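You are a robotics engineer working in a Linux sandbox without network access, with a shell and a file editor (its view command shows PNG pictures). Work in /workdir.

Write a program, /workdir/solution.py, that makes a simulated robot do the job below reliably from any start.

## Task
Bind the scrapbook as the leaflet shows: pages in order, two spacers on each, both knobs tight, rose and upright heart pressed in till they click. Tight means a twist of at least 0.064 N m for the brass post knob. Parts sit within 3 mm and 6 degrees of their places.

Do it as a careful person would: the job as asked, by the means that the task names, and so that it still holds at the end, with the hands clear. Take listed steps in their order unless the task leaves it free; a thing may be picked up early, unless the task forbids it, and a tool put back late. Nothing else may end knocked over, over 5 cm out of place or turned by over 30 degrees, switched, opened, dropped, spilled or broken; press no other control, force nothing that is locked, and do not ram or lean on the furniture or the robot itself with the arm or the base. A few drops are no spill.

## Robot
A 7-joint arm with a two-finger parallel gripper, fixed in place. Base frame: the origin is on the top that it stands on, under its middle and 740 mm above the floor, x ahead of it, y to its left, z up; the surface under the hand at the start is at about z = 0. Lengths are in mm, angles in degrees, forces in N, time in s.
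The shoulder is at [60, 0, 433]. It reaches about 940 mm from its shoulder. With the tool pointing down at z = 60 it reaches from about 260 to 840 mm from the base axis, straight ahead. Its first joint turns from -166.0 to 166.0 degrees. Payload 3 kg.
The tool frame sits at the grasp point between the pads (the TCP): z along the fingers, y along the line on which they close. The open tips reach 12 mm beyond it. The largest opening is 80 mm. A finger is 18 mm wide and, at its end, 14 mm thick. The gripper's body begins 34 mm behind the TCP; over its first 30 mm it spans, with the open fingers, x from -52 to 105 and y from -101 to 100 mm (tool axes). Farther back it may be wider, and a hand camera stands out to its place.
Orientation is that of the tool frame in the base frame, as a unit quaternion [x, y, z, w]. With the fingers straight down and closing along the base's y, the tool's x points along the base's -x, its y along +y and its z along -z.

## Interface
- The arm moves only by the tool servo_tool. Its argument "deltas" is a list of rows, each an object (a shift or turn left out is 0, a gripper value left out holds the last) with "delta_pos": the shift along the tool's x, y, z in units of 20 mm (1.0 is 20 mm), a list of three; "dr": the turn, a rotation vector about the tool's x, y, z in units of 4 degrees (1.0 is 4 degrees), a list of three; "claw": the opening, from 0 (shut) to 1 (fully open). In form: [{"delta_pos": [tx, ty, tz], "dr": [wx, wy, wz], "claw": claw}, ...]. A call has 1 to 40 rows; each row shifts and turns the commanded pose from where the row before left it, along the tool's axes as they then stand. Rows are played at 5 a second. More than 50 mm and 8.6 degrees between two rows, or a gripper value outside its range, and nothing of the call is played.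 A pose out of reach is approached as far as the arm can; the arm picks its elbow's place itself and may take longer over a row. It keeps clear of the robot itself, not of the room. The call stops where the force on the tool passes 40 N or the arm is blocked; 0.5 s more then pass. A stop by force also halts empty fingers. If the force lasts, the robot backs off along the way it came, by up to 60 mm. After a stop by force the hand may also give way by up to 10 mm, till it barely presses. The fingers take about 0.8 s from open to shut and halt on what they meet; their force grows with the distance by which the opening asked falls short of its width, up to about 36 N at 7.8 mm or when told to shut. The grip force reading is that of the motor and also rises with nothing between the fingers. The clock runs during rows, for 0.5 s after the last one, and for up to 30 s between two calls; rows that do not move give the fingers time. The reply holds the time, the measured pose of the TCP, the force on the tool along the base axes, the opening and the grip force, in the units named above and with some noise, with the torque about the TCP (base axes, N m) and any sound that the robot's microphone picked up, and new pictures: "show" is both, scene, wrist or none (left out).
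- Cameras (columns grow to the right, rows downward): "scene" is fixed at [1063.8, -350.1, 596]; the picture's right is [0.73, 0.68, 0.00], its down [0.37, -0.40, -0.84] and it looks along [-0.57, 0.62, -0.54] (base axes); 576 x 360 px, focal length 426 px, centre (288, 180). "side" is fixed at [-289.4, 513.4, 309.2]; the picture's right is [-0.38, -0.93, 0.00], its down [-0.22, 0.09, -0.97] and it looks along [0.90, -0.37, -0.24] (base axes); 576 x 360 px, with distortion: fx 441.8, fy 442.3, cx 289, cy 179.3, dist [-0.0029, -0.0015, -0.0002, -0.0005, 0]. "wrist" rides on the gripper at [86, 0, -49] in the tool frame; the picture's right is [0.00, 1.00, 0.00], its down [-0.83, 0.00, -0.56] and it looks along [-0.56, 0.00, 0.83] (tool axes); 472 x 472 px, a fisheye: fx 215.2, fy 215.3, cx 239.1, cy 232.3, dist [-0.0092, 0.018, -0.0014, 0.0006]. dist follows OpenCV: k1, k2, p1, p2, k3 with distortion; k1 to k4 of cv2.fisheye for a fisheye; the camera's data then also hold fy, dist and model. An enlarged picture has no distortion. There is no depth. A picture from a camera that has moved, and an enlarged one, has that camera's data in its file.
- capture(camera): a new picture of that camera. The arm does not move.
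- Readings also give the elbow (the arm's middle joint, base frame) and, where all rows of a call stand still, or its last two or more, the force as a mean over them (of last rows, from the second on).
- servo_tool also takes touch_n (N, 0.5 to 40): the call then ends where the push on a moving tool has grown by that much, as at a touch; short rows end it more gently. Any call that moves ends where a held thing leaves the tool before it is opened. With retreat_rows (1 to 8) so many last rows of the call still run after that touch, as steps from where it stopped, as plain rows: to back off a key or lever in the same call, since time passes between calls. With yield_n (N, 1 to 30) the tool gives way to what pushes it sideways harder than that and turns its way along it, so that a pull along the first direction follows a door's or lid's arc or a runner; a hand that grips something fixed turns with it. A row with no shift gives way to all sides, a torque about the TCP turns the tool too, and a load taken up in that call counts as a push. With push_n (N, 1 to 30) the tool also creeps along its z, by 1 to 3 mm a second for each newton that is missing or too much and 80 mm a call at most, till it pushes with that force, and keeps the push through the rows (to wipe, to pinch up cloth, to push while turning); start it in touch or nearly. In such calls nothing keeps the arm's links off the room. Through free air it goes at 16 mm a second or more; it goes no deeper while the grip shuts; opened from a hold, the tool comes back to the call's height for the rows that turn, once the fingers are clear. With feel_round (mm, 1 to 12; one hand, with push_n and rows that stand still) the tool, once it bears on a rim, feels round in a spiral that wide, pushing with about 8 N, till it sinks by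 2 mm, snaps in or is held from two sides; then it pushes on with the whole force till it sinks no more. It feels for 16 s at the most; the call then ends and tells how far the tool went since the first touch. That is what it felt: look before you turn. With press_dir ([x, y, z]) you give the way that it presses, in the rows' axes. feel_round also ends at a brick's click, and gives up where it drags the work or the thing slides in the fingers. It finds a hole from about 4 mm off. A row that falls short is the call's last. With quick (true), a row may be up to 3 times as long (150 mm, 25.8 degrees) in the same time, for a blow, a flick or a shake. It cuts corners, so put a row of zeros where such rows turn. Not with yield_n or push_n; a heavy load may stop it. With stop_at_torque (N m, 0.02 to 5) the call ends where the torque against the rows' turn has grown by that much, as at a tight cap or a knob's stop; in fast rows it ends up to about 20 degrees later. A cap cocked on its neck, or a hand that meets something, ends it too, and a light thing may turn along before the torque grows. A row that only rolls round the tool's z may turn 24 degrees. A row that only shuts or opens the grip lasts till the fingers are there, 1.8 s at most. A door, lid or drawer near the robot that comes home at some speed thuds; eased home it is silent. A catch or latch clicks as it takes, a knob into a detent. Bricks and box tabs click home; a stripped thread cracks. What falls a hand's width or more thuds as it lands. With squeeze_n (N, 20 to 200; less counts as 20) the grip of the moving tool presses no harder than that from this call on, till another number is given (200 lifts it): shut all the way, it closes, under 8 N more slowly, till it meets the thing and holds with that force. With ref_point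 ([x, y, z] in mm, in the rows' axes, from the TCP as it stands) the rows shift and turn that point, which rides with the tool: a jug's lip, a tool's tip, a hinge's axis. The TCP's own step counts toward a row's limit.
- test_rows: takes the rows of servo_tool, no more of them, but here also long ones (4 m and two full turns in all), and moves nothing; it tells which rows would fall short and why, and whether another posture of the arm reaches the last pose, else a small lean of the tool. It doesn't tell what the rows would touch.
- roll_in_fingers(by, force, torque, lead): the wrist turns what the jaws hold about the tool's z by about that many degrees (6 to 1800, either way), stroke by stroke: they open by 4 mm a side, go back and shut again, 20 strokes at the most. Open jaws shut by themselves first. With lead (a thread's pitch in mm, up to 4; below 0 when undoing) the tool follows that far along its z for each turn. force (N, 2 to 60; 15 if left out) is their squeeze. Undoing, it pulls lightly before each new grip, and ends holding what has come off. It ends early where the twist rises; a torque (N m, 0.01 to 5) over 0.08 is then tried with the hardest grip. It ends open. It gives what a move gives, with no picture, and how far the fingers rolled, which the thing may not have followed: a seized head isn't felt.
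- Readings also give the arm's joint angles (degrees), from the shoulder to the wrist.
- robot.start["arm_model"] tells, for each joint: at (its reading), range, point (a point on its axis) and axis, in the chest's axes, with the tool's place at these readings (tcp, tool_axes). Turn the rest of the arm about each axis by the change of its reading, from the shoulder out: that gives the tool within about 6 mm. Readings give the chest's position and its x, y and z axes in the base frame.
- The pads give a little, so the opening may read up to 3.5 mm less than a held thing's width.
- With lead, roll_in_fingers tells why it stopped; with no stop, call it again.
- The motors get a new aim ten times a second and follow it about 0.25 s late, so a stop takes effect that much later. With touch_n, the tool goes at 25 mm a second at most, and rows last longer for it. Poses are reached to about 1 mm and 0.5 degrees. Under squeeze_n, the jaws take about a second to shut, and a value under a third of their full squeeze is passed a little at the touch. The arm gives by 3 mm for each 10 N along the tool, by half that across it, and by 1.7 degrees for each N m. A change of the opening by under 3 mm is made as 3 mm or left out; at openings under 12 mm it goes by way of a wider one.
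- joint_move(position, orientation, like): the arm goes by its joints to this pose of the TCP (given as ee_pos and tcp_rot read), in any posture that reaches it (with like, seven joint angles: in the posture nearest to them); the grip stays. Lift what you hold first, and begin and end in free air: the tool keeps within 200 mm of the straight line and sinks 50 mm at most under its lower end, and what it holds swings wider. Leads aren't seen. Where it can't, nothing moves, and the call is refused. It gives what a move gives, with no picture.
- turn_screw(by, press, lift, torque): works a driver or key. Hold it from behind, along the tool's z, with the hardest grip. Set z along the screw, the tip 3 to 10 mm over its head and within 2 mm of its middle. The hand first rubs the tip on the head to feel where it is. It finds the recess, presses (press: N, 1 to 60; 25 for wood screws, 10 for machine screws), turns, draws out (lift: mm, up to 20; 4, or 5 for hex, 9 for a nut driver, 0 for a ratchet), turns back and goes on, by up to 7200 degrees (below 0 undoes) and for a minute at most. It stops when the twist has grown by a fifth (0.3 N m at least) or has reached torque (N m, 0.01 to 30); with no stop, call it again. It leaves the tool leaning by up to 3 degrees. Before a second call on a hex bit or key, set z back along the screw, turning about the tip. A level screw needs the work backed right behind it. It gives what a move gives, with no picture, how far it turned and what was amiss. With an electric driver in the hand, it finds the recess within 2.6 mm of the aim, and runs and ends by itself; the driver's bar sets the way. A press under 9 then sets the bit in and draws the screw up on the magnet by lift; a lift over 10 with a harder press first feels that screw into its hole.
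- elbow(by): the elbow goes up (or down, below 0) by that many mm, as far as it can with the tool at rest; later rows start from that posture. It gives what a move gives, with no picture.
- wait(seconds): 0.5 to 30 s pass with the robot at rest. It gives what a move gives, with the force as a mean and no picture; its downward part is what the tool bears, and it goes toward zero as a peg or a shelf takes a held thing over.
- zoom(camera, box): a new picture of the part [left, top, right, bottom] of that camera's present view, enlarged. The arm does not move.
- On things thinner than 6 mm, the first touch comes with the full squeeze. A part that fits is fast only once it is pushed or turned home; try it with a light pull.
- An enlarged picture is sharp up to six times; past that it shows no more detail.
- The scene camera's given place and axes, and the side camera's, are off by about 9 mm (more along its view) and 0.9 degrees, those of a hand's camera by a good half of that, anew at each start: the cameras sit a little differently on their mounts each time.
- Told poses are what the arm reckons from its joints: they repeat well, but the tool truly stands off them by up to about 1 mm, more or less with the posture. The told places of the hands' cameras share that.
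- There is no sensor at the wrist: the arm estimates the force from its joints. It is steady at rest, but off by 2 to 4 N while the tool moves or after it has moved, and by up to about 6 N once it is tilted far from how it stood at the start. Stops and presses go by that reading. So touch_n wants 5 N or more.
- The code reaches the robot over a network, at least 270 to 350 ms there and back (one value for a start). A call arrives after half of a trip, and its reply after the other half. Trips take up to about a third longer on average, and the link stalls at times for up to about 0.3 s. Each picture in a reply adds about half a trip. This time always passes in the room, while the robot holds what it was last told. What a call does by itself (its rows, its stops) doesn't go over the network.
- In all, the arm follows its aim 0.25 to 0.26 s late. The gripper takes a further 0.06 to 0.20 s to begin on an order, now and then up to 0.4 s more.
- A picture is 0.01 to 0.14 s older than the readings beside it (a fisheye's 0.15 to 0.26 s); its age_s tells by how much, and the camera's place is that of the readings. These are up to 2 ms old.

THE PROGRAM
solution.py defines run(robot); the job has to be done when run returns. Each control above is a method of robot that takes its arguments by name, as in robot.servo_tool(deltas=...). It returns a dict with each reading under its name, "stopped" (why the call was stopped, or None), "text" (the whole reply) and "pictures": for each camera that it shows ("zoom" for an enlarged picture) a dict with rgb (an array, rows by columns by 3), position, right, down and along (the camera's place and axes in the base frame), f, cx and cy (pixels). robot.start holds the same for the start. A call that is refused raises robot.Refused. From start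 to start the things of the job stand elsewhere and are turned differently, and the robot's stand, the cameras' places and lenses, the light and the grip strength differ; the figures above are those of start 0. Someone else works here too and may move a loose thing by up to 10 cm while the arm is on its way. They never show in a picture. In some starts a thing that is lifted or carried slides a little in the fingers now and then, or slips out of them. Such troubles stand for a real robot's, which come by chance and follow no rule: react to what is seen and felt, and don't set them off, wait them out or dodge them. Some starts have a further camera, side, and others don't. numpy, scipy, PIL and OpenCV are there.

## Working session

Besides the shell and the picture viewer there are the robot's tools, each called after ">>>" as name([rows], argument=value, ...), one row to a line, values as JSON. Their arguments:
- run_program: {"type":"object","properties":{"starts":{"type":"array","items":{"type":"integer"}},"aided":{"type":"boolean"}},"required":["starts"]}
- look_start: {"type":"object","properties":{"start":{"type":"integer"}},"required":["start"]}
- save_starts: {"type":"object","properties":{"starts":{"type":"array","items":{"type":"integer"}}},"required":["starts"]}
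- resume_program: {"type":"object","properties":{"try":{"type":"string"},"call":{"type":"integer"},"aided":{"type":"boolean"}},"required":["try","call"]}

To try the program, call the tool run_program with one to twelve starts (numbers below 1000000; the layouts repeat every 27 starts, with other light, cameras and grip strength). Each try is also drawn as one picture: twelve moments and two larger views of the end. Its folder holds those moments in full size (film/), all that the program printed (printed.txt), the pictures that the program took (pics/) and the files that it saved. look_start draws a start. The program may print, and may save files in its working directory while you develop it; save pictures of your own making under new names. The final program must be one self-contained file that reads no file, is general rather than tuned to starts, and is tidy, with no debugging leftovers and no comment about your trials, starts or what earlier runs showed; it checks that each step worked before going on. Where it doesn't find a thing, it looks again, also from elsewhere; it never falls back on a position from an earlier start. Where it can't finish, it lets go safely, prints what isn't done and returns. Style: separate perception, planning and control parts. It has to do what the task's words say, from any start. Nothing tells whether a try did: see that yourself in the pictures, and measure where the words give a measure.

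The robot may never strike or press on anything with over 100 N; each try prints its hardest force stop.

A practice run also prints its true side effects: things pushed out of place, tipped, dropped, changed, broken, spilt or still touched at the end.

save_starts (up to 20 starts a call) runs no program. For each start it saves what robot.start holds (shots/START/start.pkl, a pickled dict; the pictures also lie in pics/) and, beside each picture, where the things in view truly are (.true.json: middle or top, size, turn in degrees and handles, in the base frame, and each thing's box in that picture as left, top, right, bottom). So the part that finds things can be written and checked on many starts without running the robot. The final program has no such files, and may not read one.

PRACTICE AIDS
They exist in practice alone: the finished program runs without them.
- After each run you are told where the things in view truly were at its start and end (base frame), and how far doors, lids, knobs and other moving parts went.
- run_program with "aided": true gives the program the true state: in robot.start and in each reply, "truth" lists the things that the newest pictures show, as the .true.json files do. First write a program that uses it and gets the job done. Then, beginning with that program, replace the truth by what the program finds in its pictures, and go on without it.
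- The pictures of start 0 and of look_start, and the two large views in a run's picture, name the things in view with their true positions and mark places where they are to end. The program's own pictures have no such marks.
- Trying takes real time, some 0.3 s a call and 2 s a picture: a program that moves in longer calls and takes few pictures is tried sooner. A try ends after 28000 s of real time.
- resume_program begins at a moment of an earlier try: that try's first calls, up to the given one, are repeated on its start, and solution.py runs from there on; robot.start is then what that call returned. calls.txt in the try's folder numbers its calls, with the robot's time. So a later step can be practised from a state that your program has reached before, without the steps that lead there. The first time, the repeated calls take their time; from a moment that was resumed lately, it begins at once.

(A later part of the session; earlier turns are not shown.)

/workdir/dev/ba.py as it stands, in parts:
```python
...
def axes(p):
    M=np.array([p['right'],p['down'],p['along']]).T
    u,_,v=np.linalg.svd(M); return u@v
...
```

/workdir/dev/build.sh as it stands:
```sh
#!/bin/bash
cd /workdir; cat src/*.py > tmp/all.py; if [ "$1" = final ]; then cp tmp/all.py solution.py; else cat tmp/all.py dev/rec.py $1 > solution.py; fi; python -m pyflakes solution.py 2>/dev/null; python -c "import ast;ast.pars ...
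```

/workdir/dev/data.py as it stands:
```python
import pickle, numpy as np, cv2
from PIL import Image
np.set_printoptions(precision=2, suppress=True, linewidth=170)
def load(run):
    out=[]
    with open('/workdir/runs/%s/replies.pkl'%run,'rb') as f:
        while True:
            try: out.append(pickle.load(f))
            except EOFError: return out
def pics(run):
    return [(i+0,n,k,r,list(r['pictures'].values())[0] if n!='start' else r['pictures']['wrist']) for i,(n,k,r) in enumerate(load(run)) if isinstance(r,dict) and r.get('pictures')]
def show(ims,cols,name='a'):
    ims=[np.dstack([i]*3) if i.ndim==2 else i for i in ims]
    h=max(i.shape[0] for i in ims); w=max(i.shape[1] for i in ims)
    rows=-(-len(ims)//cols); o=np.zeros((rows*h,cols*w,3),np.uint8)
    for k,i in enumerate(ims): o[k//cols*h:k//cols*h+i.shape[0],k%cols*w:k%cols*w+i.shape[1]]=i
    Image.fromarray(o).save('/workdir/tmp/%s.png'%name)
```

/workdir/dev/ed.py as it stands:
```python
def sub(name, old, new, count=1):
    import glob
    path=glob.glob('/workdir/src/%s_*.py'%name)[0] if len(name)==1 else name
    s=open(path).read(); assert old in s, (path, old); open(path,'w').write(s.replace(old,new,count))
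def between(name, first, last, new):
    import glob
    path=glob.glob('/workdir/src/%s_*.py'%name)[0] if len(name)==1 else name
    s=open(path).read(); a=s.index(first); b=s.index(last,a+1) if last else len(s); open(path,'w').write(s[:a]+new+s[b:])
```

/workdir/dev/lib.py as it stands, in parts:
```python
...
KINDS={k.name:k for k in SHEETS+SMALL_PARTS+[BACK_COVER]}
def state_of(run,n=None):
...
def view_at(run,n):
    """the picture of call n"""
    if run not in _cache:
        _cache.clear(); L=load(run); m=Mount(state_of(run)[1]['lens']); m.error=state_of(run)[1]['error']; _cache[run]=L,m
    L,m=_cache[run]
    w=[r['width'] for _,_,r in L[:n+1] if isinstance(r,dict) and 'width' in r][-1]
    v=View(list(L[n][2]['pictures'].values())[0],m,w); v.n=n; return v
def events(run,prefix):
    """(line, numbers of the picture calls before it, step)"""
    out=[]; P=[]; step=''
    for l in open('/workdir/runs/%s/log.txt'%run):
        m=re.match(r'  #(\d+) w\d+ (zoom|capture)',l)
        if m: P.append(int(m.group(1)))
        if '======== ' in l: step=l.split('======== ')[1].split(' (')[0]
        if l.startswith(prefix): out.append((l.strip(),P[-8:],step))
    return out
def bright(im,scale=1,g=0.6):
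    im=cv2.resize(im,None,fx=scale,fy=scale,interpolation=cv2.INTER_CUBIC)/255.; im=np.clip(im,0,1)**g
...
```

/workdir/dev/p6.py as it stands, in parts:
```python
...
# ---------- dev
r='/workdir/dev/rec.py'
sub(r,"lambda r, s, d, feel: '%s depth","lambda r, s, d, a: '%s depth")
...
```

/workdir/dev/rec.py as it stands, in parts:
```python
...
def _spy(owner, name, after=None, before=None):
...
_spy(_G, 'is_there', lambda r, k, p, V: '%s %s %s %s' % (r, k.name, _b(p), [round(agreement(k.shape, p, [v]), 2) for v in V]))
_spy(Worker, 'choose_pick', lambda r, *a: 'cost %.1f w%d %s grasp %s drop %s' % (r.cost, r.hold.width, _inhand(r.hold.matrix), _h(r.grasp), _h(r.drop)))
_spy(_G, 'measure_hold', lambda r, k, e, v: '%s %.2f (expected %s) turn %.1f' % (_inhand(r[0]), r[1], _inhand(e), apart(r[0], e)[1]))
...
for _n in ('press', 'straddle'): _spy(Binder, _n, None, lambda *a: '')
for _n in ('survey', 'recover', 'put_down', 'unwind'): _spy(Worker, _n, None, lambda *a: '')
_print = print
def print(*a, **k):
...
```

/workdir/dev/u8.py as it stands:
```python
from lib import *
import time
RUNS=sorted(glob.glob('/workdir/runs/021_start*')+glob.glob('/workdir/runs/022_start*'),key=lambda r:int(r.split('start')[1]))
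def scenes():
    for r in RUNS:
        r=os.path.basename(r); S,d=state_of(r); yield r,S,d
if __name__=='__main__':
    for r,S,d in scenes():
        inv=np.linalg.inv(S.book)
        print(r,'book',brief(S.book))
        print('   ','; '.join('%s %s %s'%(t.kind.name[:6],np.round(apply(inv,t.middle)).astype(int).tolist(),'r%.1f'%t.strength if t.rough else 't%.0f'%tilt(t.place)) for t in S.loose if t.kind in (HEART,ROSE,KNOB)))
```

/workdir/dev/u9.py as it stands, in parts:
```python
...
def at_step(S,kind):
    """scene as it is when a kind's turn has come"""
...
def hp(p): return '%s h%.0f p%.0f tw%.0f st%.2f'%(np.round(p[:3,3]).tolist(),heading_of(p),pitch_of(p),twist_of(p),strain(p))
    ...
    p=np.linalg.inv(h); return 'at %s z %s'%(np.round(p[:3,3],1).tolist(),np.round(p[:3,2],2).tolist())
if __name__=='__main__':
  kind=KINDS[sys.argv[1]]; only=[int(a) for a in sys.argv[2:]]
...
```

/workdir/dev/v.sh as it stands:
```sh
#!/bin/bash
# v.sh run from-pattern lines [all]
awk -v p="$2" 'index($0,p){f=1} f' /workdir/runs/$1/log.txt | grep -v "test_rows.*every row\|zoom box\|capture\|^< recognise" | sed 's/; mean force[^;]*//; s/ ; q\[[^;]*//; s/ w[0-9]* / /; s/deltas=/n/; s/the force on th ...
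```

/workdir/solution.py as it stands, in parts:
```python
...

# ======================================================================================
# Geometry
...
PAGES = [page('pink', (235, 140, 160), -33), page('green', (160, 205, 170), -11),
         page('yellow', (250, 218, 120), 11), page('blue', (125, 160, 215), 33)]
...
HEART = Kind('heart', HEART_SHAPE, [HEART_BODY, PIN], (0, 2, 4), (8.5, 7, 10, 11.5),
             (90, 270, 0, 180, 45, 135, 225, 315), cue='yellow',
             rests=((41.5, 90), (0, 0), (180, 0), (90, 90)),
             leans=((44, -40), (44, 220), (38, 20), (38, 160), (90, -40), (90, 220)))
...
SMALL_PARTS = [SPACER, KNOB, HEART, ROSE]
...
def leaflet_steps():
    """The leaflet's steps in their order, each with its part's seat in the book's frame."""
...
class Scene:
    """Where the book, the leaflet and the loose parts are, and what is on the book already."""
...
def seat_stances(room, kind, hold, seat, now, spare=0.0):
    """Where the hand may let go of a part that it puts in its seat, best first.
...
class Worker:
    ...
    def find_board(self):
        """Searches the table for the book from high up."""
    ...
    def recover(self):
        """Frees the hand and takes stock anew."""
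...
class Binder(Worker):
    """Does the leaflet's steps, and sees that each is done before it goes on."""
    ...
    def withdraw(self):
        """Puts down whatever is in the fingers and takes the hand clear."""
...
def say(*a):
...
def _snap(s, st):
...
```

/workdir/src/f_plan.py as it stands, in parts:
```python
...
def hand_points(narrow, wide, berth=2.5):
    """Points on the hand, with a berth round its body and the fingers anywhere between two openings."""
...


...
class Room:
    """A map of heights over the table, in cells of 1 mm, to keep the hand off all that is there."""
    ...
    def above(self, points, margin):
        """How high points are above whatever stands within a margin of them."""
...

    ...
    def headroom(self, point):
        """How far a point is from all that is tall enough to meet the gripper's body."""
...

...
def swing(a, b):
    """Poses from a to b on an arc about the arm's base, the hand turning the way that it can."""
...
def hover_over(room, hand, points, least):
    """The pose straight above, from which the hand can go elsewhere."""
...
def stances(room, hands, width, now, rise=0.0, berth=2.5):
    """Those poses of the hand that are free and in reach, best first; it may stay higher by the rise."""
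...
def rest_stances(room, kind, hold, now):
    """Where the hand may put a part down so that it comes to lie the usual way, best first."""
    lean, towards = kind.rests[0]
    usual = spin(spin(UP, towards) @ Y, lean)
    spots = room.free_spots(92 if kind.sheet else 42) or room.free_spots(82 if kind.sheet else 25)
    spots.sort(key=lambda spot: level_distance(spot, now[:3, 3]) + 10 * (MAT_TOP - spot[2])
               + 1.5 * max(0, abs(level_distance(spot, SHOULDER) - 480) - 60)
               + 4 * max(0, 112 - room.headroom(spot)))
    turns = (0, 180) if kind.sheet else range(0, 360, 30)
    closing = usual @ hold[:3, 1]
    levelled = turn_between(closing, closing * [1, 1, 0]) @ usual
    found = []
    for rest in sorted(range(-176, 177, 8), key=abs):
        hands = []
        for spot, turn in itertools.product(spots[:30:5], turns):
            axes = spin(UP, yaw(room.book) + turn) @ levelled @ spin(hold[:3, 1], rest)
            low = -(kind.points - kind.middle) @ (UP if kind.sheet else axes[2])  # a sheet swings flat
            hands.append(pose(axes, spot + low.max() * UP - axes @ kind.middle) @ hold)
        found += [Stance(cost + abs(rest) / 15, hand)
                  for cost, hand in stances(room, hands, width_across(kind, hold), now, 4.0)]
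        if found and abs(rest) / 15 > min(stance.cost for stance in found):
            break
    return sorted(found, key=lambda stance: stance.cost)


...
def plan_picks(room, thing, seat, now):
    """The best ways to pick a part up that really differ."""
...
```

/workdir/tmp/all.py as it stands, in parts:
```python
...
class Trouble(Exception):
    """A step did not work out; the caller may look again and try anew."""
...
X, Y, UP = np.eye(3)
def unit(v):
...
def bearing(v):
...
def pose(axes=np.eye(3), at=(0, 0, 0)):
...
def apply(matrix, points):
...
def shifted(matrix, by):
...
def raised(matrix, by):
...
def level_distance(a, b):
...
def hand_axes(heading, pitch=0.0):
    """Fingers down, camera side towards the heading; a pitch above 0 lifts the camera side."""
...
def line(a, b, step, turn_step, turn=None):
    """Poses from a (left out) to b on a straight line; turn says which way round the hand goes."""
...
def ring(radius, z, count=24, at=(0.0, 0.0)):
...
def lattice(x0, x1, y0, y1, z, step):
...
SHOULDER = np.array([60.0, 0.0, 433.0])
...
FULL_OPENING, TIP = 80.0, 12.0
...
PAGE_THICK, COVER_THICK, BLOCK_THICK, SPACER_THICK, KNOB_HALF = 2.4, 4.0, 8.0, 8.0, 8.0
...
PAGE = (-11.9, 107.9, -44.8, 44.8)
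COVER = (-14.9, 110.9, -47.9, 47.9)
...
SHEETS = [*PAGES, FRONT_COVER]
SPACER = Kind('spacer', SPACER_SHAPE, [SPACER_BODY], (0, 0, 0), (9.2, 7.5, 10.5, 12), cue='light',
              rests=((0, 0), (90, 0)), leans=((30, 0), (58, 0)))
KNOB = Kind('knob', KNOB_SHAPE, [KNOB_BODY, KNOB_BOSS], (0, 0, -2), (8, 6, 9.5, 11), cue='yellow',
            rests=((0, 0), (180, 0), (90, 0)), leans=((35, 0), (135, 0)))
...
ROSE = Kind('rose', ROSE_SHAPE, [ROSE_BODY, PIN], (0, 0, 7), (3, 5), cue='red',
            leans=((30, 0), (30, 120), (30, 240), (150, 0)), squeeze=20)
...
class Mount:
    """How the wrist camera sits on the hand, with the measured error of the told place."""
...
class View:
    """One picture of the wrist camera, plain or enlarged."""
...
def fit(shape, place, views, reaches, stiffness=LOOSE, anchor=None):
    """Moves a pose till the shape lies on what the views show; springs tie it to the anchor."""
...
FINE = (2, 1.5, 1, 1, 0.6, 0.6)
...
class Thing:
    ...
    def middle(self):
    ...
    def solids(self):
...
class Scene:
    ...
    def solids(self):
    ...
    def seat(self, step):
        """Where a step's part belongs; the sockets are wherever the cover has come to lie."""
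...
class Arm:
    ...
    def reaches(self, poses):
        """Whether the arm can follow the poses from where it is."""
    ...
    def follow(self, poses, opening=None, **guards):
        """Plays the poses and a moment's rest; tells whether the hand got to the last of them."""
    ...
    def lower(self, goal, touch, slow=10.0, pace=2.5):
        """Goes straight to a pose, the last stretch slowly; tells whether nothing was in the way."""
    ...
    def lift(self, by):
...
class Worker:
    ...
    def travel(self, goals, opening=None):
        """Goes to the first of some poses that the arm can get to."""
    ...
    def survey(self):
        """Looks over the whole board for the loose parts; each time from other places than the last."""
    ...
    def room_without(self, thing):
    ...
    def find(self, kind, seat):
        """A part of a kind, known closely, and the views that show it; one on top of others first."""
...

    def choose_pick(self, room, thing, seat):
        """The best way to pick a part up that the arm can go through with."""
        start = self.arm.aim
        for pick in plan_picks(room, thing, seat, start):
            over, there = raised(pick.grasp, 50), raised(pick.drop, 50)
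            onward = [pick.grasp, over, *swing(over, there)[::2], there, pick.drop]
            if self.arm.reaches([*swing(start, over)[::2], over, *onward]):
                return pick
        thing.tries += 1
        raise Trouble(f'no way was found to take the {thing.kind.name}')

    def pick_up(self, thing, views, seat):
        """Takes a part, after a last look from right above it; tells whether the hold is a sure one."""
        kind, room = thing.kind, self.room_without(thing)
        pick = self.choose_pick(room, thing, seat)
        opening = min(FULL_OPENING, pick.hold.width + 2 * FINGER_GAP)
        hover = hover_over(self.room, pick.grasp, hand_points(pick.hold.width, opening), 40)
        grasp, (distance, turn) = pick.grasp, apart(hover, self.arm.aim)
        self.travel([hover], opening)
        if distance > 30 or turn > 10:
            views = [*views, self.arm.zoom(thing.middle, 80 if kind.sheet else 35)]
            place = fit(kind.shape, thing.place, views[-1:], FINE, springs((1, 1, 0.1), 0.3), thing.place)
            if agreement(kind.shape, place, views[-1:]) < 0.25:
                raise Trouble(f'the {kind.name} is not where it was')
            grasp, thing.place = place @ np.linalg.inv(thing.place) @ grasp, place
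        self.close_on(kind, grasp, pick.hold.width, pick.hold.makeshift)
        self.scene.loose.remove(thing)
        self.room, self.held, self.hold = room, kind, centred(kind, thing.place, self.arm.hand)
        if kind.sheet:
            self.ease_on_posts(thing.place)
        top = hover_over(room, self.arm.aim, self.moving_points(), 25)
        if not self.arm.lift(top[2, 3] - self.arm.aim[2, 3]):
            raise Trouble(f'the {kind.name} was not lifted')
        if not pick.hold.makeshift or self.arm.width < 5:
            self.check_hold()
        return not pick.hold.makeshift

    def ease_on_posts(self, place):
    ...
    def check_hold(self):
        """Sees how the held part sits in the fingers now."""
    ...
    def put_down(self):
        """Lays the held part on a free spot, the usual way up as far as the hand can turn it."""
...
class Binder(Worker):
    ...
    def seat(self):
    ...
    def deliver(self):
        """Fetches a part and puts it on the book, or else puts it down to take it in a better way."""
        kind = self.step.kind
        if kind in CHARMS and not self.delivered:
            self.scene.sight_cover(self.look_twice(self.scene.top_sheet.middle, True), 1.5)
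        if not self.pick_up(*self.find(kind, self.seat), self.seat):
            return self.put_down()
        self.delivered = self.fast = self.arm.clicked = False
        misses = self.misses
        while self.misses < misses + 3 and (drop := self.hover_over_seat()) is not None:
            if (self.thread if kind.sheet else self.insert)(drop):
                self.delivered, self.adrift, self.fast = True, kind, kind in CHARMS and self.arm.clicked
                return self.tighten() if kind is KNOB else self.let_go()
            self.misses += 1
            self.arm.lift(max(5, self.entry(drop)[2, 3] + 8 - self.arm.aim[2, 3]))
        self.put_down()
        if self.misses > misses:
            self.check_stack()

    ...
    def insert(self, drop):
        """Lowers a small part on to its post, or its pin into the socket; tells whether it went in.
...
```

View /workdir/tmp/a.png

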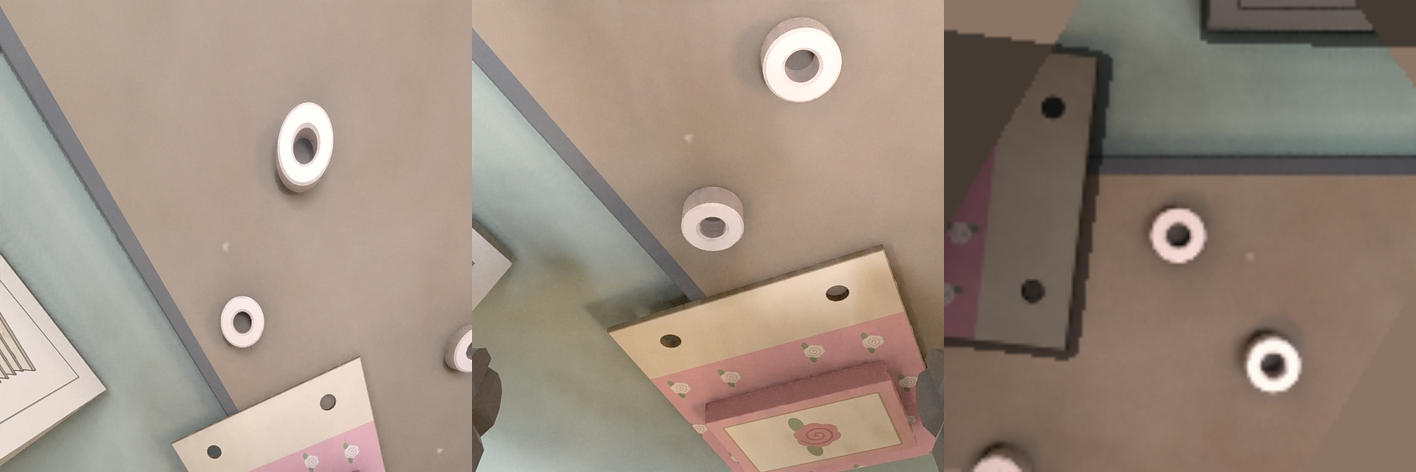

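```bash
cd /workdir; cat > tmp/e5.py <<'EOF'
import sys; sys.path.insert(0,'dev')
from ed import *
s=open('src/f_plan.py').read()
s+='''

def plan_drags(room, thing, now):
    """Ways to draw a sheet into easier reach under the shut fingers: their pose on it, and the shift."""
    face, drags = thing.kind.solids[0][:, 2].min(), []
    footprint = apply(thing.place, lattice(PAGE[0], 120, *COVER[2:], 0, 8))
    spots = apply(thing.place, [(10, 0, face), *((60, y, face + BLOCK_THICK) for y in (-16, 0, 16))])
    ways = [length * way for length in (90, 55) for way in ring(1, 0, 18)]
    for spot, way in itertools.product(spots, ways):
        gain = awkwardness(thing.middle) - awkwardness(thing.middle + way)
        swept = np.vstack([footprint + share * way for share in (0.2, 0.4, 0.6, 0.8, 1)])
        swept[:, 2] = spot[2] - room.above(spot[None], 1)[0]
        if gain > 25 and room.above(swept, 3).min() > -1:
            drags.append((-gain / 20 - (spot - thing.middle) @ unit(way) / 30, spot, way))
    for _, spot, way in sorted(drags, key=lambda drag: drag[0])[:12]:
        leans = [hand_axes(turn, pitch) for turn in range(0, 360, 20) for pitch in (0, -12, -22, 15, 30)]
        hands = [pose(axes, spot - axes @ (9 * -np.sign(axes[2, 0].round(2)), 0, TIP)) for axes in leans]
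        for _, hand in stances(room, hands, 0, now)[:2]:
            yield hand, way


def awkwardness(point):
    """How far a point lies outside the ring in which the arm works with ease."""
    return max(0.0, abs(level_distance(point, SHOULDER) - 480) - 60)
'''
open('src/f_plan.py','w').write(s)
sub('f',"""               + 1.5 * max(0, abs(level_distance(spot, SHOULDER) - 480) - 60)
               + 4 * max(0, 112 - room.headroom(spot)))""","""               + 1.5 * awkwardness(spot) + 4 * max(0, 112 - room.headroom(spot)))""")
between('h',"    def choose_pick(self","        opening = min(FULL_OPENING, pick.hold.width",'''    def fetch(self, kind, seat):
        """Takes a part in a sure hold and tells so, or else moves it to where that is easier."""
        thing, views = self.find(kind, seat)
        room = self.room_without(thing)
        pick = self.choose_pick(room, thing, seat)
        if kind.sheet and (pick is None or pick.cost > 7) and self.drag(room, thing):
            self.survey()
            return False
        if pick is None:
            thing.tries += 1
            raise Trouble(f'no way was found to take the {kind.name}')
        self.pick_up(room, thing, views, pick)
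        if pick.hold.makeshift:
            self.put_down()
        return not pick.hold.makeshift

    def choose_pick(self, room, thing, seat):
        """The best way to pick a part up that the arm can go through with, or None."""
        start = self.arm.aim
        for pick in plan_picks(room, thing, seat, start):
            over, there = raised(pick.grasp, 50), raised(pick.drop, 50)
            onward = [pick.grasp, over, *swing(over, there)[::2], there, pick.drop]
            if self.arm.reaches([*swing(start, over)[::2], over, *onward]):
                return pick
        return None

    def drag(self, room, thing):
        """Draws a sheet into easier reach with the shut fingers; tells whether there was a way."""
        for hand, way in plan_drags(room, thing, self.arm.aim):
            hover = hover_over(self.room, hand, hand_points(0, 0), 40)
            if self.arm.reaches([*swing(self.arm.aim, hover), hand, shifted(hand, way)]):
                self.travel([hover], 0)
                self.arm.lower(raised(hand, -18), 6, slow=26, pace=2)
                pressing = raised(self.arm.aim, -2.5)
                self.arm.follow([pressing, *line(pressing, shifted(pressing, way), 6, 4)])
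                self.arm.lift(30)
                return True
        return False

    def pick_up(self, room, thing, views, pick):
        """Takes a part, after a last look from right above it."""
        kind = thing.kind
''')
sub('h',"""            self.check_hold()
        return not pick.hold.makeshift
""","""            self.check_hold()
""")
sub('h',"""        if not self.pick_up(*self.find(kind, self.seat), self.seat):
            return self.put_down()
""","""        if not self.fetch(kind, self.seat):
            return
""")
sub('dev/rec.py',"_spy(Worker, 'choose_pick', lambda r, *a: 'cost %.1f w%d","_spy(Worker, 'choose_pick', lambda r, *a: 'None' if r is None else 'MAKESHIFT ' * r.hold.makeshift + 'cost %.1f w%d")
sub('dev/rec.py',"('survey', 'recover', 'put_down', 'unwind')","('survey', 'recover', 'put_down', 'unwind', 'drag')")
EOF
python tmp/e5.py; cat > dev/u14.py <<'EOF'
from u9 import *
for r,S,d in scenes():
  for kind in SHEETS:
    S,d=state_of(r); st=at_step(S,kind)
    for t in [t for t in S.loose if t.kind is kind]:
        S.loose.remove(t); room=Room(S); now=pose(hand_axes(bearing(S.book[:3,3])+225),S.book[:3,3]+150*UP)
        p=next(iter(plan_picks(room,t,S.seat(st),now)),None)
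        if p is None or p.cost>7:
            t0=time.time(); D=list(itertools.islice(plan_drags(room,t,now),3))
            print(r,kind.name,t.middle.round(),'cost',p and round(p.cost,1),'|',D and (hp(D[0][0]),D[0][1].round().tolist(),apply(np.linalg.inv(t.place),apply(D[0][0],(0,0,12))).round().tolist()),'%.1fs'%(time.time()-t0))
EOF
cd dev; python u14.py
```

```text
021_start1 blue page [830. 288.  17.] cost 8.0 | ('[816.0, 284.0, 36.0] h0 p30 tw336 st0.04', [-85.0, -31.0, 0.0], [62.0, -9.0, 15.0]) 0.0s
021_start4 blue page [831. 314.  18.] cost 9.6 | ('[817.0, 312.0, 37.0] h20 p30 tw357 st0.21', [-45.0, -78.0, 0.0], [58.0, -8.0, 15.0]) 0.0s
021_start5 pink page [ 797. -391.   20.] cost 8.8 | ('[803.0, -407.0, 39.0] h-40 p30 tw347 st0.89', [-52.0, -19.0, 0.0], [56.0, 23.0, 15.0]) 0.0s
021_start8 green page [257. -38.  18.] cost 8.0 | ('[272.0, -38.0, 37.0] h180 p30 tw187 st0.00', [85.0, 31.0, 0.0], [60.0, -8.0, 15.0]) 0.0s
022_start10 green page [878. 112.  16.] cost 9.5 | ('[864.0, 112.0, 35.0] h0 p30 tw351 st0.06', [-90.0, 0.0, 0.0], [60.0, -8.0, 15.0]) 0.0s
022_start11 blue page [814. 366.  16.] cost None | ('[794.0, 321.0, 31.0] h0 p30 tw333 st0.00', [-45.0, -78.0, 0.0], [13.0, -6.0, 8.0]) 0.1s
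021_start14 green page [868.  97.  16.] cost 7.6 | ('[821.0, 96.0, 35.0] h-140 p-22 tw216 st0.00', [-90.0, 0.0, 0.0], [16.0, 5.0, 7.0]) 0.1s
021_start17 blue page [814. 347.  16.] cost 8.8 | ('[802.0, 342.0, 37.0] h20 p30 tw355 st0.16', [-69.0, -58.0, 0.0], [60.0, 9.0, 16.0]) 0.0s
021_start18 green page [ 201. -795.   17.] cost 8.1 | ('[202.0, -782.0, 35.0] h120 p-22 tw202 st0.00', [-16.0, 89.0, 0.0], [56.0, -8.0, 14.0]) 0.1s
022_start19 blue page [806. 366.  18.] cost 8.3 | ('[807.0, 317.0, 29.0] h20 p30 tw357 st0.12', [-69.0, -58.0, 0.0], [13.0, -7.0, 7.0]) 0.0s
```

```bash
cd /workdir; cat > dev/x7.py <<'EOF'
def _run(robot):
    w = Binder(robot); steps = {s.kind: s for s in leaflet_steps()}; w.step = steps[PAGES[0]]
    Scene.seat = lambda self, st: self.book @ st.seat
    def count(): return ' '.join('%s %d' % (k.name[:6], sum(t.kind is k for t in w.scene.loose)) for k in SHEETS + SMALL_PARTS)
    def trial(kind):
        w.step = steps[kind]; _snap(w, w.step); say('========', kind.name, '(trial)'); upset = False
        for n in range(7):
            try:
                if upset: w.recover()
                upset = False
                if w.fetch(kind, w.seat):
                    ok = bool(seat_stances(w.room, kind, w.hold, w.seat, w.arm.aim))
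                    w.put_down()
                    if ok: return print(kind.name, 'ready after', n + 1)
            except Trouble as t:
                print(kind.name, t); upset = True
        print(kind.name, 'FAILED')
    try:
        w.find_board(); w.survey(); print(count()); w.survey(); print(count())
        trial(HEART)
        for t in [t for t in w.scene.loose if t.kind.sheet and level_distance(t.middle, SHOULDER) > 800][:1]:
            trial(t.kind)
        _snap(w, w.step)
    except Trouble as t: print('Stopped', t)
    w.withdraw()
EOF
dev/build.sh dev/x7.py; python -c "import runpy; runpy.run_path('solution.py')"
```

```text
2264 solution.py
```

>>> run_program(starts=[10,11,13,17])

```text
start 10: the program ran to its end; ended at 706 s after 310 calls; force stops 0; side effects: none; picture: runs/023_start10/film.png
truly, at the start (base frame, mm): pink album page middle [255.0, 372.0, 16.0], turned 174.0 degrees; pearl spacer middle [454.0, 41.0, 4.0], turned -144.0 degrees; pearl spacer middle [626.0, 59.0, 4.0], turned 31.0 degrees; green album page middle [877.0, 120.0, 16.0], turned -87.0 degrees; pearl spacer middle [418.0, 220.0, 15.0], turned 0.0 degrees; pearl spacer middle [350.0, 355.0, 15.0], turned 99.0 degrees; yellow album page middle [314.0, 183.0, 16.0], turned 0.0 degrees; pearl spacer middle [466.0, 314.0, 15.0], turned 82.0 degrees; pearl spacer middle [378.0, 317.0, 15.0], turned -102.0 degrees; blue album page middle [823.0, 323.0, 16.0], turned -138.0 degrees; pearl spacer middle [297.0, 282.0, 15.0], turned -10.0 degrees; pearl spacer middle [665.0, 390.0, 7.0], turned -174.0 degrees; front cover middle [570.0, 321.0, 17.0], turned 0.0 degrees; brass post knob middle [698.0, 155.0, 19.0], turned 0.0 degrees;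 brass post knob middle [698.0, 210.0, 19.0], turned 0.0 degrees; red paper rose middle [699.0, 275.0, 28.0], turned 0.0 degrees
truly, at the end (base frame, mm): pink album page middle [255.0, 372.0, 16.0], turned 174.0 degrees; pearl spacer middle [454.0, 41.0, 4.0], turned -144.0 degrees; pearl spacer middle [626.0, 59.0, 4.0], turned 31.0 degrees; green album page middle [773.0, 16.0, 5.0], turned 1.0 degrees; pearl spacer middle [418.0, 220.0, 15.0], turned 0.0 degrees; pearl spacer middle [350.0, 355.0, 15.0], turned 99.0 degrees; yellow album page middle [314.0, 183.0, 16.0], turned 0.0 degrees; pearl spacer middle [466.0, 314.0, 15.0], turned 82.0 degrees; pearl spacer middle [378.0, 317.0, 15.0], turned -102.0 degrees; blue album page middle [823.0, 323.0, 16.0], turned -138.0 degrees; pearl spacer middle [297.0, 282.0, 15.0], turned -10.0 degrees; pearl spacer middle [665.0, 390.0, 7.0], turned -174.0 degrees; front cover middle [570.0, 321.0, 17.0], turned 0.0 degrees; brass post knob middle [784.0, 185.0, 19.0], turned 3.0 degrees; brass post knob middle [698.0, 210.0, 19.0], turned 0.0 degrees; red paper rose middle [699.0, 275.0, 28.0], turned 0.0 degrees
pink p 1 green  1 yellow 1 blue p 1 front  1 spacer 8 knob 4 heart 0 rose 1
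pink p 1 green  1 yellow 1 blue p 1 front  1 spacer 8 knob 4 heart 0 rose 1
heart no way was found to take the heart
heart no way was found to take the heart
heart no way was found to take the heart
heart no way was found to take the heart
heart no way was found to take the heart
heart no way was found to take the heart
heart no way was found to take the heart
heart FAILED
green page ready after 1

start 11: the program ran to its end; ended at 282 s after 156 calls; force stops 0; side effects: none; picture: runs/023_start11/film.png
truly, at the start (base frame, mm): pink album page middle [149.0, 325.0, 16.0], turned 165.0 degrees; pearl spacer middle [456.0, 55.0, 4.0], turned -65.0 degrees; pearl spacer middle [375.0, 74.0, 4.0], turned 67.0 degrees; green album page middle [774.0, 115.0, 16.0], turned 117.0 degrees; pearl spacer middle [297.0, 356.0, 15.0], turned -22.0 degrees; pearl spacer middle [372.0, 281.0, 15.0], turned -145.0 degrees; yellow album page middle [214.0, 183.0, 16.0], turned 0.0 degrees; pearl spacer middle [343.0, 371.0, 15.0], turned -180.0 degrees; pearl spacer middle [251.0, 366.0, 15.0], turned -112.0 degrees; blue album page middle [812.0, 360.0, 16.0], turned 65.0 degrees; pearl spacer middle [367.0, 326.0, 15.0], turned -138.0 degrees; pearl spacer middle [562.0, 390.0, 7.0], turned 170.0 degrees; front cover middle [470.0, 321.0, 17.0], turned 0.0 degrees; brass post knob middle [576.0, 165.0, 19.0], turned -175.0 degrees; brass post knob middle [696.0, 300.0, 19.0], turned -172.0 degrees; red paper rose middle [599.0, 275.0, 28.0], turned 0.0 degrees
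truly, at the end (base frame, mm): pink album page middle [149.0, 325.0, 16.0], turned 165.0 degrees; pearl spacer middle [456.0, 55.0, 4.0], turned -65.0 degrees; pearl spacer middle [375.0, 74.0, 4.0], turned 67.0 degrees; green album page middle [774.0, 115.0, 16.0], turned 117.0 degrees; pearl spacer middle [297.0, 356.0, 15.0], turned -22.0 degrees; pearl spacer middle [372.0, 281.0, 15.0], turned -145.0 degrees; yellow album page middle [214.0, 183.0, 16.0], turned 0.0 degrees; pearl spacer middle [343.0, 371.0, 15.0], turned -180.0 degrees; pearl spacer middle [251.0, 366.0, 15.0], turned -112.0 degrees; blue album page middle [629.0, -6.0, 5.0], turned 0.0 degrees; pearl spacer middle [367.0, 326.0, 15.0], turned -138.0 degrees; pearl spacer middle [562.0, 390.0, 7.0], turned 170.0 degrees; front cover middle [470.0, 321.0, 17.0], turned 0.0 degrees; brass post knob middle [576.0, 165.0, 19.0], turned -175.0 degrees; brass post knob middle [696.0, 300.0, 19.0], turned -172.0 degrees; red paper rose middle [599.0, 275.0, 28.0], turned 0.0 degrees
pink p 1 green  1 yellow 1 blue p 1 front  1 spacer 7 knob 3 heart 0 rose 1
pink p 1 green  1 yellow 1 blue p 1 front  1 spacer 8 knob 3 heart 0 rose 1
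heart ready after 2
blue page ready after 2

start 13: the program ran to its end; ended at 221 s after 111 calls; force stops 0; side effects: none; picture: runs/023_start13/film.png
truly, at the start (base frame, mm): pink album page middle [155.0, 396.0, 16.0], turned 42.0 degrees; pearl spacer middle [421.0, 169.0, 15.0], turned 105.0 degrees; pearl spacer middle [519.0, 123.0, 4.0], turned 84.0 degrees; green album page middle [788.0, 152.0, 15.0], turned 157.0 degrees; pearl spacer middle [306.0, 315.0, 15.0], turned 13.0 degrees; pearl spacer middle [340.0, 422.0, 15.0], turned -108.0 degrees; yellow album page middle [214.0, 233.0, 16.0], turned 0.0 degrees; pearl spacer middle [372.0, 423.0, 15.0], turned 0.0 degrees; pearl spacer middle [442.0, 323.0, 15.0], turned -100.0 degrees; blue album page middle [747.0, 397.0, 16.0], turned 175.0 degrees; pearl spacer middle [363.0, 291.0, 15.0], turned -104.0 degrees; pearl spacer middle [324.0, 272.0, 15.0], turned 60.0 degrees; front cover middle [472.0, 395.0, 17.0], turned 0.0 degrees; brass post knob middle [726.0, 317.0, 19.0], turned 135.0 degrees; brass post knob middle [598.0, 260.0, 19.0], turned 0.0 degrees; red paper rose middle [599.0, 325.0, 28.0], turned 0.0 degrees
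truly, at the end (base frame, mm): pink album page middle [155.0, 396.0, 16.0], turned 42.0 degrees; pearl spacer middle [421.0, 169.0, 15.0], turned 105.0 degrees; pearl spacer middle [519.0, 123.0, 4.0], turned 84.0 degrees; green album page middle [788.0, 152.0, 15.0], turned 157.0 degrees; pearl spacer middle [306.0, 315.0, 15.0], turned 13.0 degrees; pearl spacer middle [340.0, 422.0, 15.0], turned -108.0 degrees; yellow album page middle [214.0, 233.0, 16.0], turned 0.0 degrees; pearl spacer middle [372.0, 423.0, 15.0], turned 0.0 degrees; pearl spacer middle [442.0, 323.0, 15.0], turned -100.0 degrees; blue album page middle [747.0, 397.0, 16.0], turned 175.0 degrees; pearl spacer middle [363.0, 291.0, 15.0], turned -104.0 degrees; pearl spacer middle [324.0, 272.0, 15.0], turned 60.0 degrees; front cover middle [472.0, 395.0, 17.0], turned 0.0 degrees; brass post knob middle [726.0, 317.0, 19.0], turned 135.0 degrees; brass post knob middle [598.0, 260.0, 19.0], turned 0.0 degrees; red paper rose middle [599.0, 325.0, 28.0], turned 0.0 degrees
pink p 1 green  1 yellow 1 blue p 1 front  1 spacer 8 knob 3 heart 0 rose 1
pink p 1 green  1 yellow 1 blue p 1 front  1 spacer 8 knob 4 heart 0 rose 1
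heart ready after 2

start 17: the program ran to its end; ended at 283 s after 153 calls; force stops 0; side effects: none; picture: runs/023_start17/film.png
truly, at the start (base frame, mm): pink album page middle [214.0, 311.0, 16.0], turned 0.0 degrees; pearl spacer middle [490.0, 82.0, 4.0], turned 48.0 degrees; pearl spacer middle [442.0, 60.0, 4.0], turned 96.0 degrees; green album page middle [782.0, 132.0, 16.0], turned 5.0 degrees; pearl spacer middle [379.0, 210.0, 15.0], turned 106.0 degrees; pearl spacer middle [392.0, 391.0, 7.0], turned 159.0 degrees; yellow album page middle [214.0, 183.0, 16.0], turned 0.0 degrees; pearl spacer middle [318.0, 270.0, 15.0], turned 0.0 degrees; pearl spacer middle [363.0, 315.0, 15.0], turned 39.0 degrees; blue album page middle [814.0, 343.0, 16.0], turned 112.0 degrees; pearl spacer middle [151.0, 390.0, 4.0], turned -178.0 degrees; pearl spacer middle [341.0, 378.0, 15.0], turned -47.0 degrees; front cover middle [470.0, 321.0, 17.0], turned 0.0 degrees; brass post knob middle [582.0, 125.0, 19.0], turned 40.0 degrees; brass post knob middle [598.0, 210.0, 19.0], turned 0.0 degrees; red paper rose middle [608.0, 264.0, 24.0], turned 176.0 degrees
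truly, at the end (base frame, mm): pink album page middle [214.0, 311.0, 16.0], turned 0.0 degrees; pearl spacer middle [490.0, 82.0, 4.0], turned 48.0 degrees; pearl spacer middle [442.0, 60.0, 4.0], turned 96.0 degrees; green album page middle [782.0, 132.0, 16.0], turned 5.0 degrees; pearl spacer middle [379.0, 210.0, 15.0], turned 106.0 degrees; pearl spacer middle [392.0, 391.0, 7.0], turned 159.0 degrees; yellow album page middle [214.0, 183.0, 16.0], turned 0.0 degrees; pearl spacer middle [318.0, 270.0, 15.0], turned 0.0 degrees; pearl spacer middle [363.0, 315.0, 15.0], turned 39.0 degrees; blue album page middle [597.0, 17.0, 5.0], turned 180.0 degrees; pearl spacer middle [151.0, 390.0, 4.0], turned -178.0 degrees; pearl spacer middle [341.0, 378.0, 15.0], turned -47.0 degrees; front cover middle [470.0, 321.0, 17.0], turned 0.0 degrees; brass post knob middle [582.0, 125.0, 19.0], turned 40.0 degrees; brass post knob middle [598.0, 210.0, 19.0], turned 0.0 degrees; red paper rose middle [608.0, 264.0, 24.0], turned 176.0 degrees
pink p 1 green  1 yellow 1 blue p 1 front  1 spacer 8 knob 4 heart 0 rose 1
pink p 1 green  1 yellow 1 blue p 1 front  1 spacer 8 knob 4 heart 0 rose 1
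heart ready after 2
blue page ready after 2
```

```bash
cd /workdir; for s in 11 13 17; do echo "--- $s"; W=170 dev/v.sh 023_start$s "heart (trial)" 24 | grep -v "take_stock\|^> "; done; echo; W=200 dev/v.sh 023_start11 "> drag" 7 all;  echo --- 10; W=170 dev/v.sh 023_start10 "heart (trial)" 16
```

```text
--- 11
======== heart (trial)
< is_there True knob [575.4, 164.7, 19.2] t0.0 y-120.9 [0.74, 0.81] 
< is_there True heart [580.7, 330.7, 17.7] t41.5 y-144.5 [0.8, 0.71] 
< choose_pick MAKESHIFT cost 8.0 [-2.23, 3.08, 7.17] [12.8, -37.1] grasp [582.0, 326.8, 24.7] h-120 p-4 tw209 drop [282.3, 297.8, 24.5] h-96 p-4 tw212 (5.1s)
< is_there True heart [278.7, 302.6, 17.3] t41.5 y-120.3 [0.8, 0.75] 
< choose_pick cost 2.5 [2.91, -0.0, 11.9] [-14.0, -0.0] grasp [285.7, 298.5, 26.5] h150 p27 tw111 drop [481.3, 216.0, 88.8] h-90 p-14 tw249 
< measure_hold [3.13, 0.22, 11.3] [-13.1, -0.5] 0.81 (expected [3.09, 0.02, 11.59] [-13.9, -0.1]) turn 0.9 
  #102 go n9 touch_n=6 t183.4 ; [309.7, 296.2, 26.2] ; F[0.3, -0.3, 1.5] ; w23.7; stopped in row 9: TOUCH
!! heart ready after 2
======== blue page (trial)
< is_there True blue page [787.8, 311.8, 14.8] t9.9 y65.3 [0.79, 0.79] 
< choose_pick None 
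  #114 go n16 touch_n=6 t203.1 ; [796.2, 323.8, 28.4] ; F[0.0, 2.1, 1.8] ; w0.0; stopped in row 10: TOUCH
< is_there True blue page [744.7, 235.2, 10.6] t0.1 y64.8 [0.85, 0.76] 
< choose_pick cost 3.1 [60.0, -0.0, 15.6] [-0.0, 0.0] grasp [770.2, 289.5, 26.2] h-115 p-0 tw223 drop [481.3, 195.0, 69.7] h-180 p0 tw155 
< threaded_hole None 
< measure_hold [59.73, 0.37, 14.37] [-0.5, 0.1] 0.78 (expected [59.91, 0.02, 14.83] [-0.3, 0.1]) turn 0.2 
  #152 go n9 touch_n=6 t274.3 ; [634.4, -4.2, 15.0] ; F[0.9, 2.5, 2.6] ; w65.3; stopped in row 9: TOUCH
--- 13
======== heart (trial)
< is_there True knob [598.9, 260.4, 19.2] t0.0 y-177.6 [0.8, 0.74] 
< is_there True knob [726.9, 317.2, 19.1] t0.0 y178.6 [0.77, 0.85] 
< is_there True heart [602.1, 434.9, 11.7] t108.7 y11.1 [0.8, 0.6] 
< choose_pick MAKESHIFT cost 12.4 [-5.06, 0.3, 5.01] [47.1, -9.7] grasp [601.8, 437.6, 18.3] h90 p23 tw57 drop [569.4, 63.8, 16.7] h88 p50 tw99 (6.0s)
< is_there True heart [570.9, 66.6, 9.3] t90.0 y4.5 [0.8, 0.83] 
< choose_pick cost 5.6 [1.27, -0.0, 9.84] [-46.0, -0.0] grasp [570.3, 74.3, 15.5] h-85 p44 tw251 drop [482.8, 260.3, 84.2] h-90 p-46 tw256 
< measure_hold [1.44, -0.12, 9.6] [-44.5, 0.7] 0.90 (expected [1.48, -0.01, 10.06] [-45.9, 0.2]) turn 1.6 
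  #107 go n9 touch_n=6 t212.7 ; [503.5, 65.1, 16.6] ; F[-0.5, 1.1, -0.3] ; w23.2; stopped in row 9: TOUCH
!! heart ready after 2
END
--- 17
======== heart (trial)
< is_there True knob [599.6, 208.9, 19.1] t0.0 y87.8 [0.76, 0.81] 
< is_there True knob [583.4, 124.1, 19.1] t0.0 y179.5 [0.69, 0.85] 
< is_there True heart [695.9, 367.0, 17.1] t41.5 y-74.3 [0.78, 0.67] 
< choose_pick MAKESHIFT cost 3.3 [0.28, 1.6, 7.25] [-3.4, -41.5] grasp [697.5, 367.2, 24.4] h-75 p-4 tw256 drop [655.1, 167.6, 24.7] h-91 p-4 tw255 (2.2s)
< is_there True heart [659.1, 168.2, 20.3] t90.0 y-94.5 [0.92, 0.76] 
< choose_pick cost 7.2 [1.42, -0.0, 9.16] [-55.0, -0.0] grasp [665.5, 167.7, 27.0] h175 p35 tw163 drop [483.6, 208.2, 82.9] h-90 p-55 tw265 
< measure_hold [1.2, -0.3, 9.24] [-55.5, 0.2] 0.87 (expected [1.17, 0.01, 9.06] [-55.0, -0.0]) turn 0.6 
!! heart ready after 2
======== blue page (trial)
< is_there True blue page [834.7, 291.8, 7.4] t8.9 y111.8 [0.8, 0.9] 
< choose_pick cost 8.1 [-9.85, 60.0, 15.61] [37.0, -0.0] grasp [813.9, 347.0, 28.9] h21 p29 tw357 drop [483.5, 195.4, 72.5] h-90 p37 tw233 
  #118 go n16 touch_n=6 t210.5 ; [800.4, 343.2, 36.7] ; F[0.9, -0.9, 1.4] ; w0.0; stopped in row 9: TOUCH
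< is_there True blue page [770.9, 276.3, 10.9] t0.1 y121.9 [0.83, 0.86] 
< choose_pick cost 1.7 [60.0, -0.0, 15.6] [-0.0, 0.0] grasp [739.2, 327.3, 26.3] h-58 p0 tw276 drop [483.5, 193.8, 69.7] h180 p0 tw155 
< threaded_hole None 
< measure_hold [59.74, -0.28, 14.9] [-0.1, -0.2] 0.83 (expected [59.79, -0.07, 14.94] [-0.2, -0.1]) turn 0.1 
!! blue page ready after 2

> drag 
  #113 go n6 t199.3 ; [795.7, 323.4, 70.4] ; F[1.2, 1.2, 0.9] ; w0.0
  #114 go n16 touch_n=6 t203.1 ; [796.2, 323.8, 28.4] ; F[0.0, 2.1, 1.8] ; w0.0; stopped in row 10: TOUCH
  #115 go n17 t207.3 ; [752.6, 246.6, 28.1] ; F[3.1, 4.8, 5.4] ; w0.0
  #116 go n5 t209.1 ; [751.6, 245.5, 55.8] ; F[1.1, 0.7, -1.1] ; w0.0
> survey 
  #118 go n12 t212.7 ; [711.8, 266.4, 259.2] ; F[1.5, 1.2, 0.5] ; w79.6
--- 10
======== heart (trial)
< is_there True knob [698.2, 209.4, 19.0] t0.0 y1.6 [0.74, 0.89] 
< is_there True heart [693.6, 409.3, 7.5] t180.0 y53.8 [0.73, 0.79] 
< is_there True spacer [665.5, 389.8, 7.4] t90.0 y92.7 [0.86, 0.82] 
< choose_pick None (9.7s)
!! heart no way was found to take the heart
> recover 
> survey 
< take_stock leaflet [47.4, 223.2, -10.9] t0.2 y-0.5 pink page [250, 372, 18] t0; green page [878, 112, 16] t1; yellow page [320, 183, 18] t0; blue page [819, 318, 17] t0
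< is_there True knob [783.8, 185.2, 18.4] t0.0 y174.1 [0.78, 0.83] 
< is_there True knob [697.7, 209.7, 18.8] t0.0 y-151.1 [0.73, 0.87] 
< is_there True heart [693.7, 409.6, 7.3] t179.9 y53.6 [0.76, 0.76] 
< is_there True spacer [665.5, 390.2, 7.2] t90.0 y94.2 [0.77, 0.79] 
< choose_pick None (13.1s)
!! heart no way was found to take the heart
> recover 
```

```bash
cd /workdir; cat dev/x5.py | head -50; grep -n "LOOK" runs/020_start11/log.txt runs/020_start10/log.txt; ls runs | grep "^019\|^020"; ls runs/020_start11
```

```text
import random
def scatter(w, rng):
    steps = leaflet_steps(); S = w.scene
    sheets = [t for t in S.loose if t.kind.sheet]
    for t in sheets:
        V = w.look_twice(apply(t.place, (48, 0, 4)), True); t.place = fit(t.kind.shape, t.place, V, (6, 4, 3, *FINE))
        say('SHEET', t.kind.name, np.round(t.place, 4).tolist())
    used = []
    for i, kind in enumerate([SPACER] * 8 + [KNOB] * 2 + [HEART, ROSE]):
        st = [s for s in steps if s.kind is kind][-1]; w.step = st; seat = S.book @ st.seat
        for _ in range(2):
            try:
                w.pick_up(*w.find(kind, seat), seat); break
            except Trouble as t: say('trouble', t)
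        else: continue
        base = sheets[i % len(sheets)]
        for _ in range(200):
            p = apply(base.place, (rng.uniform(0, 98), rng.uniform(-35, 35), 34))
            if all(level_distance(p, q) > 38 for q in used): break
        used.append(p)
        hands = [pose(spin(UP, a) @ w.arm.aim[:3, :3], p) for a in range(0, 360, 30)]
        hands.sort(key=strain)
        try:
            w.travel([raised(h, 35) for h in hands]); w.arm.lower(raised(w.arm.aim, -33), 8, slow=0)
        except Trouble as t: say('trouble', t)
        say('PUT', kind.name, base.kind.name, np.round(p)); w.let_go(); w.arm.lift(20)
    for t in sheets:
        p = apply(t.place, (48, 0, 14)); say('LOOK', t.kind.name)
        try:
            V = w.look_twice(p, True)
            h = heading_of(w.arm.aim)
            for turn in (100, -100):
                w.look(p, 80, 33, 158, h + turn)
        except Trouble as e: say('trouble', e)
        say('LOOKED', t.kind.name)
    w.survey()
def hanging(w):
    steps = leaflet_steps(); done = set(); thread = Binder.thread
    def staged(self, drop):
        if self.step.name not in done:
            done.add(self.step.name); self.approach(drop)
            if len(done) == 2: self.arm.lower(raised(self.entry(drop), -6), 8)
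            say('STAGED DROP'); self.arm.set_opening(80); self.arm.follow([self.arm.aim] * 3); self.arm.lift(15); self.arm.set_opening(0)
            raise Trouble('staged drop')
        return thread(self, drop)
    Binder.thread = staged
    for st in steps[:4]: w.do(st)
    book = w.scene.book
    holds = [pose(hand_axes(turn), (0, y, POST_TOP - 3)) for turn in (90, 270) for _, y in POST_SIDES]
    hold = min(holds, key=lambda one: strain(book @ one))
runs/020_start11/log.txt:427:LOOK pink page
runs/020_start11/log.txt:440:LOOKED pink page
runs/020_start11/log.txt:441:LOOK green page
runs/020_start11/log.txt:454:LOOKED green page
runs/020_start11/log.txt:455:LOOK yellow page
runs/020_start11/log.txt:468:LOOKED yellow page
runs/020_start11/log.txt:469:LOOK blue page
runs/020_start11/log.txt:502:LOOKED blue page
runs/020_start11/log.txt:503:LOOK front cover
runs/020_start11/log.txt:516:LOOKED front cover
runs/020_start10/log.txt:458:LOOK pink page
runs/020_start10/log.txt:471:LOOKED pink page
runs/020_start10/log.txt:472:LOOK green page
runs/020_start10/log.txt:487:LOOKED green page
runs/020_start10/log.txt:488:LOOK yellow page
runs/020_start10/log.txt:501:LOOKED yellow page
runs/020_start10/log.txt:502:LOOK blue page
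runs/020_start10/log.txt:519:LOOKED blue page
runs/020_start10/log.txt:520:LOOK front cover
runs/020_start10/log.txt:533:LOOKED front cover
019_start4
019_start5
019_start7
019_start8
020_start10
020_start11
020_start17
020_start19
calls.txt
film
film.png
log.txt
pics
printed.txt
replies.pkl
solution.py
state_27.pkl
```

```bash
cd /workdir/dev; cat > u15.py <<'EOF'
from lib import *
import time
NAMES={'pearl spacer':SPACER,'brass post knob':KNOB,'red paper rose':ROSE}
def cases():
    out=[]
    for run in ('020_start11','020_start10'):
        L=load(run); S,d=state_of(run); cur=None; places={}
        for l in open('/workdir/runs/%s/log.txt'%run):
            if l.startswith('SHEET'): places[l[6:l.index('[')-1]]=np.array(eval(l[l.index('['):]))
            if l.startswith('LOOK '): cur=dict(run=run,name=l[5:].strip(),P=[]); out.append(cur)
            elif l.startswith('LOOKED'): cur=None
            m=re.match(r'  #(\d+) w\d+ (zoom|capture)',l)
            if m and cur is not None: cur['P'].append(int(m.group(1)))
        for c in out:
            if c['run']!=run: continue
            c['pics']=[(view_at(run,n).lens,view_at(run,n).width) for n in c['P']]; c['error']=d['error']; c['lens']=d['lens']; c['book']=d['book']
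            V=[view_at(run,n) for n in c['P']]; k=KINDS[c['name']]
            c['place']=fit(k.shape,places[c['name']],V,(6,4,3,*FINE))
            T={}
            for n in c['P']:
                for t in L[n][2].get('truth') or []:
                    if t['name'] in NAMES and level_distance(t['centre'],apply(c['place'],(48,0,0)))<80: T[tuple(t['centre'])]=(NAMES[t['name']].name,np.array(t['centre']),t.get('tilt'))
            c['truth']=list(T.values())
    return out
def load_cases():
    if not os.path.exists('/workdir/tmp/piles.pkl'): pickle.dump(cases(),open('/workdir/tmp/piles.pkl','wb'))
    C=pickle.load(open('/workdir/tmp/piles.pkl','rb'))
    for c in C:
        m=Mount(c['lens']); m.error=c['error']; c['V']=[View(l,m,w) for l,w in c['pics']]; c['kind']=KINDS[c['name']]
    return C
if __name__=='__main__':
    C=load_cases(); ims=[]
    for c in C:
        print(c['run'],c['name'],len(c['V']),[(n,np.round(apply(np.linalg.inv(c['place']),p)).tolist(),t) for n,p,t in c['truth']])
        ims.append(cv2.resize(bright(c['V'][0].lens['rgb']),(380,380)))
    show(ims,5)
EOF
python u15.py
```

```text
020_start11 pink page 4 [('spacer', [39.0, -4.0, 15.0], 0), ('spacer', [96.0, -31.0, 7.0], 180)]
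020_start11 green page 4 [('spacer', [10.0, -6.0, 7.0], 0), ('spacer', [18.0, 32.0, 7.0], 0), ('rose', [97.0, -29.0, 13.0], 25)]
020_start11 yellow page 4 [('spacer', [104.0, -16.0, 7.0], 180), ('spacer', [17.0, -26.0, 7.0], 0)]
020_start11 blue page 4 []
020_start11 front cover 4 [('spacer', [70.0, -10.0, 16.0], 0), ('knob', [8.0, -22.0, 12.0], 0)]
020_start10 pink page 4 [('spacer', [72.0, -51.0, -4.0], 90), ('spacer', [73.0, 23.0, 18.0], 90)]
020_start10 green page 4 []
020_start10 yellow page 4 [('spacer', [97.0, 5.0, 10.0], 90), ('spacer', [41.0, 7.0, 15.0], 0)]
020_start10 blue page 4 []
020_start10 front cover 4 [('spacer', [13.0, -4.0, 8.0], 0)]
```

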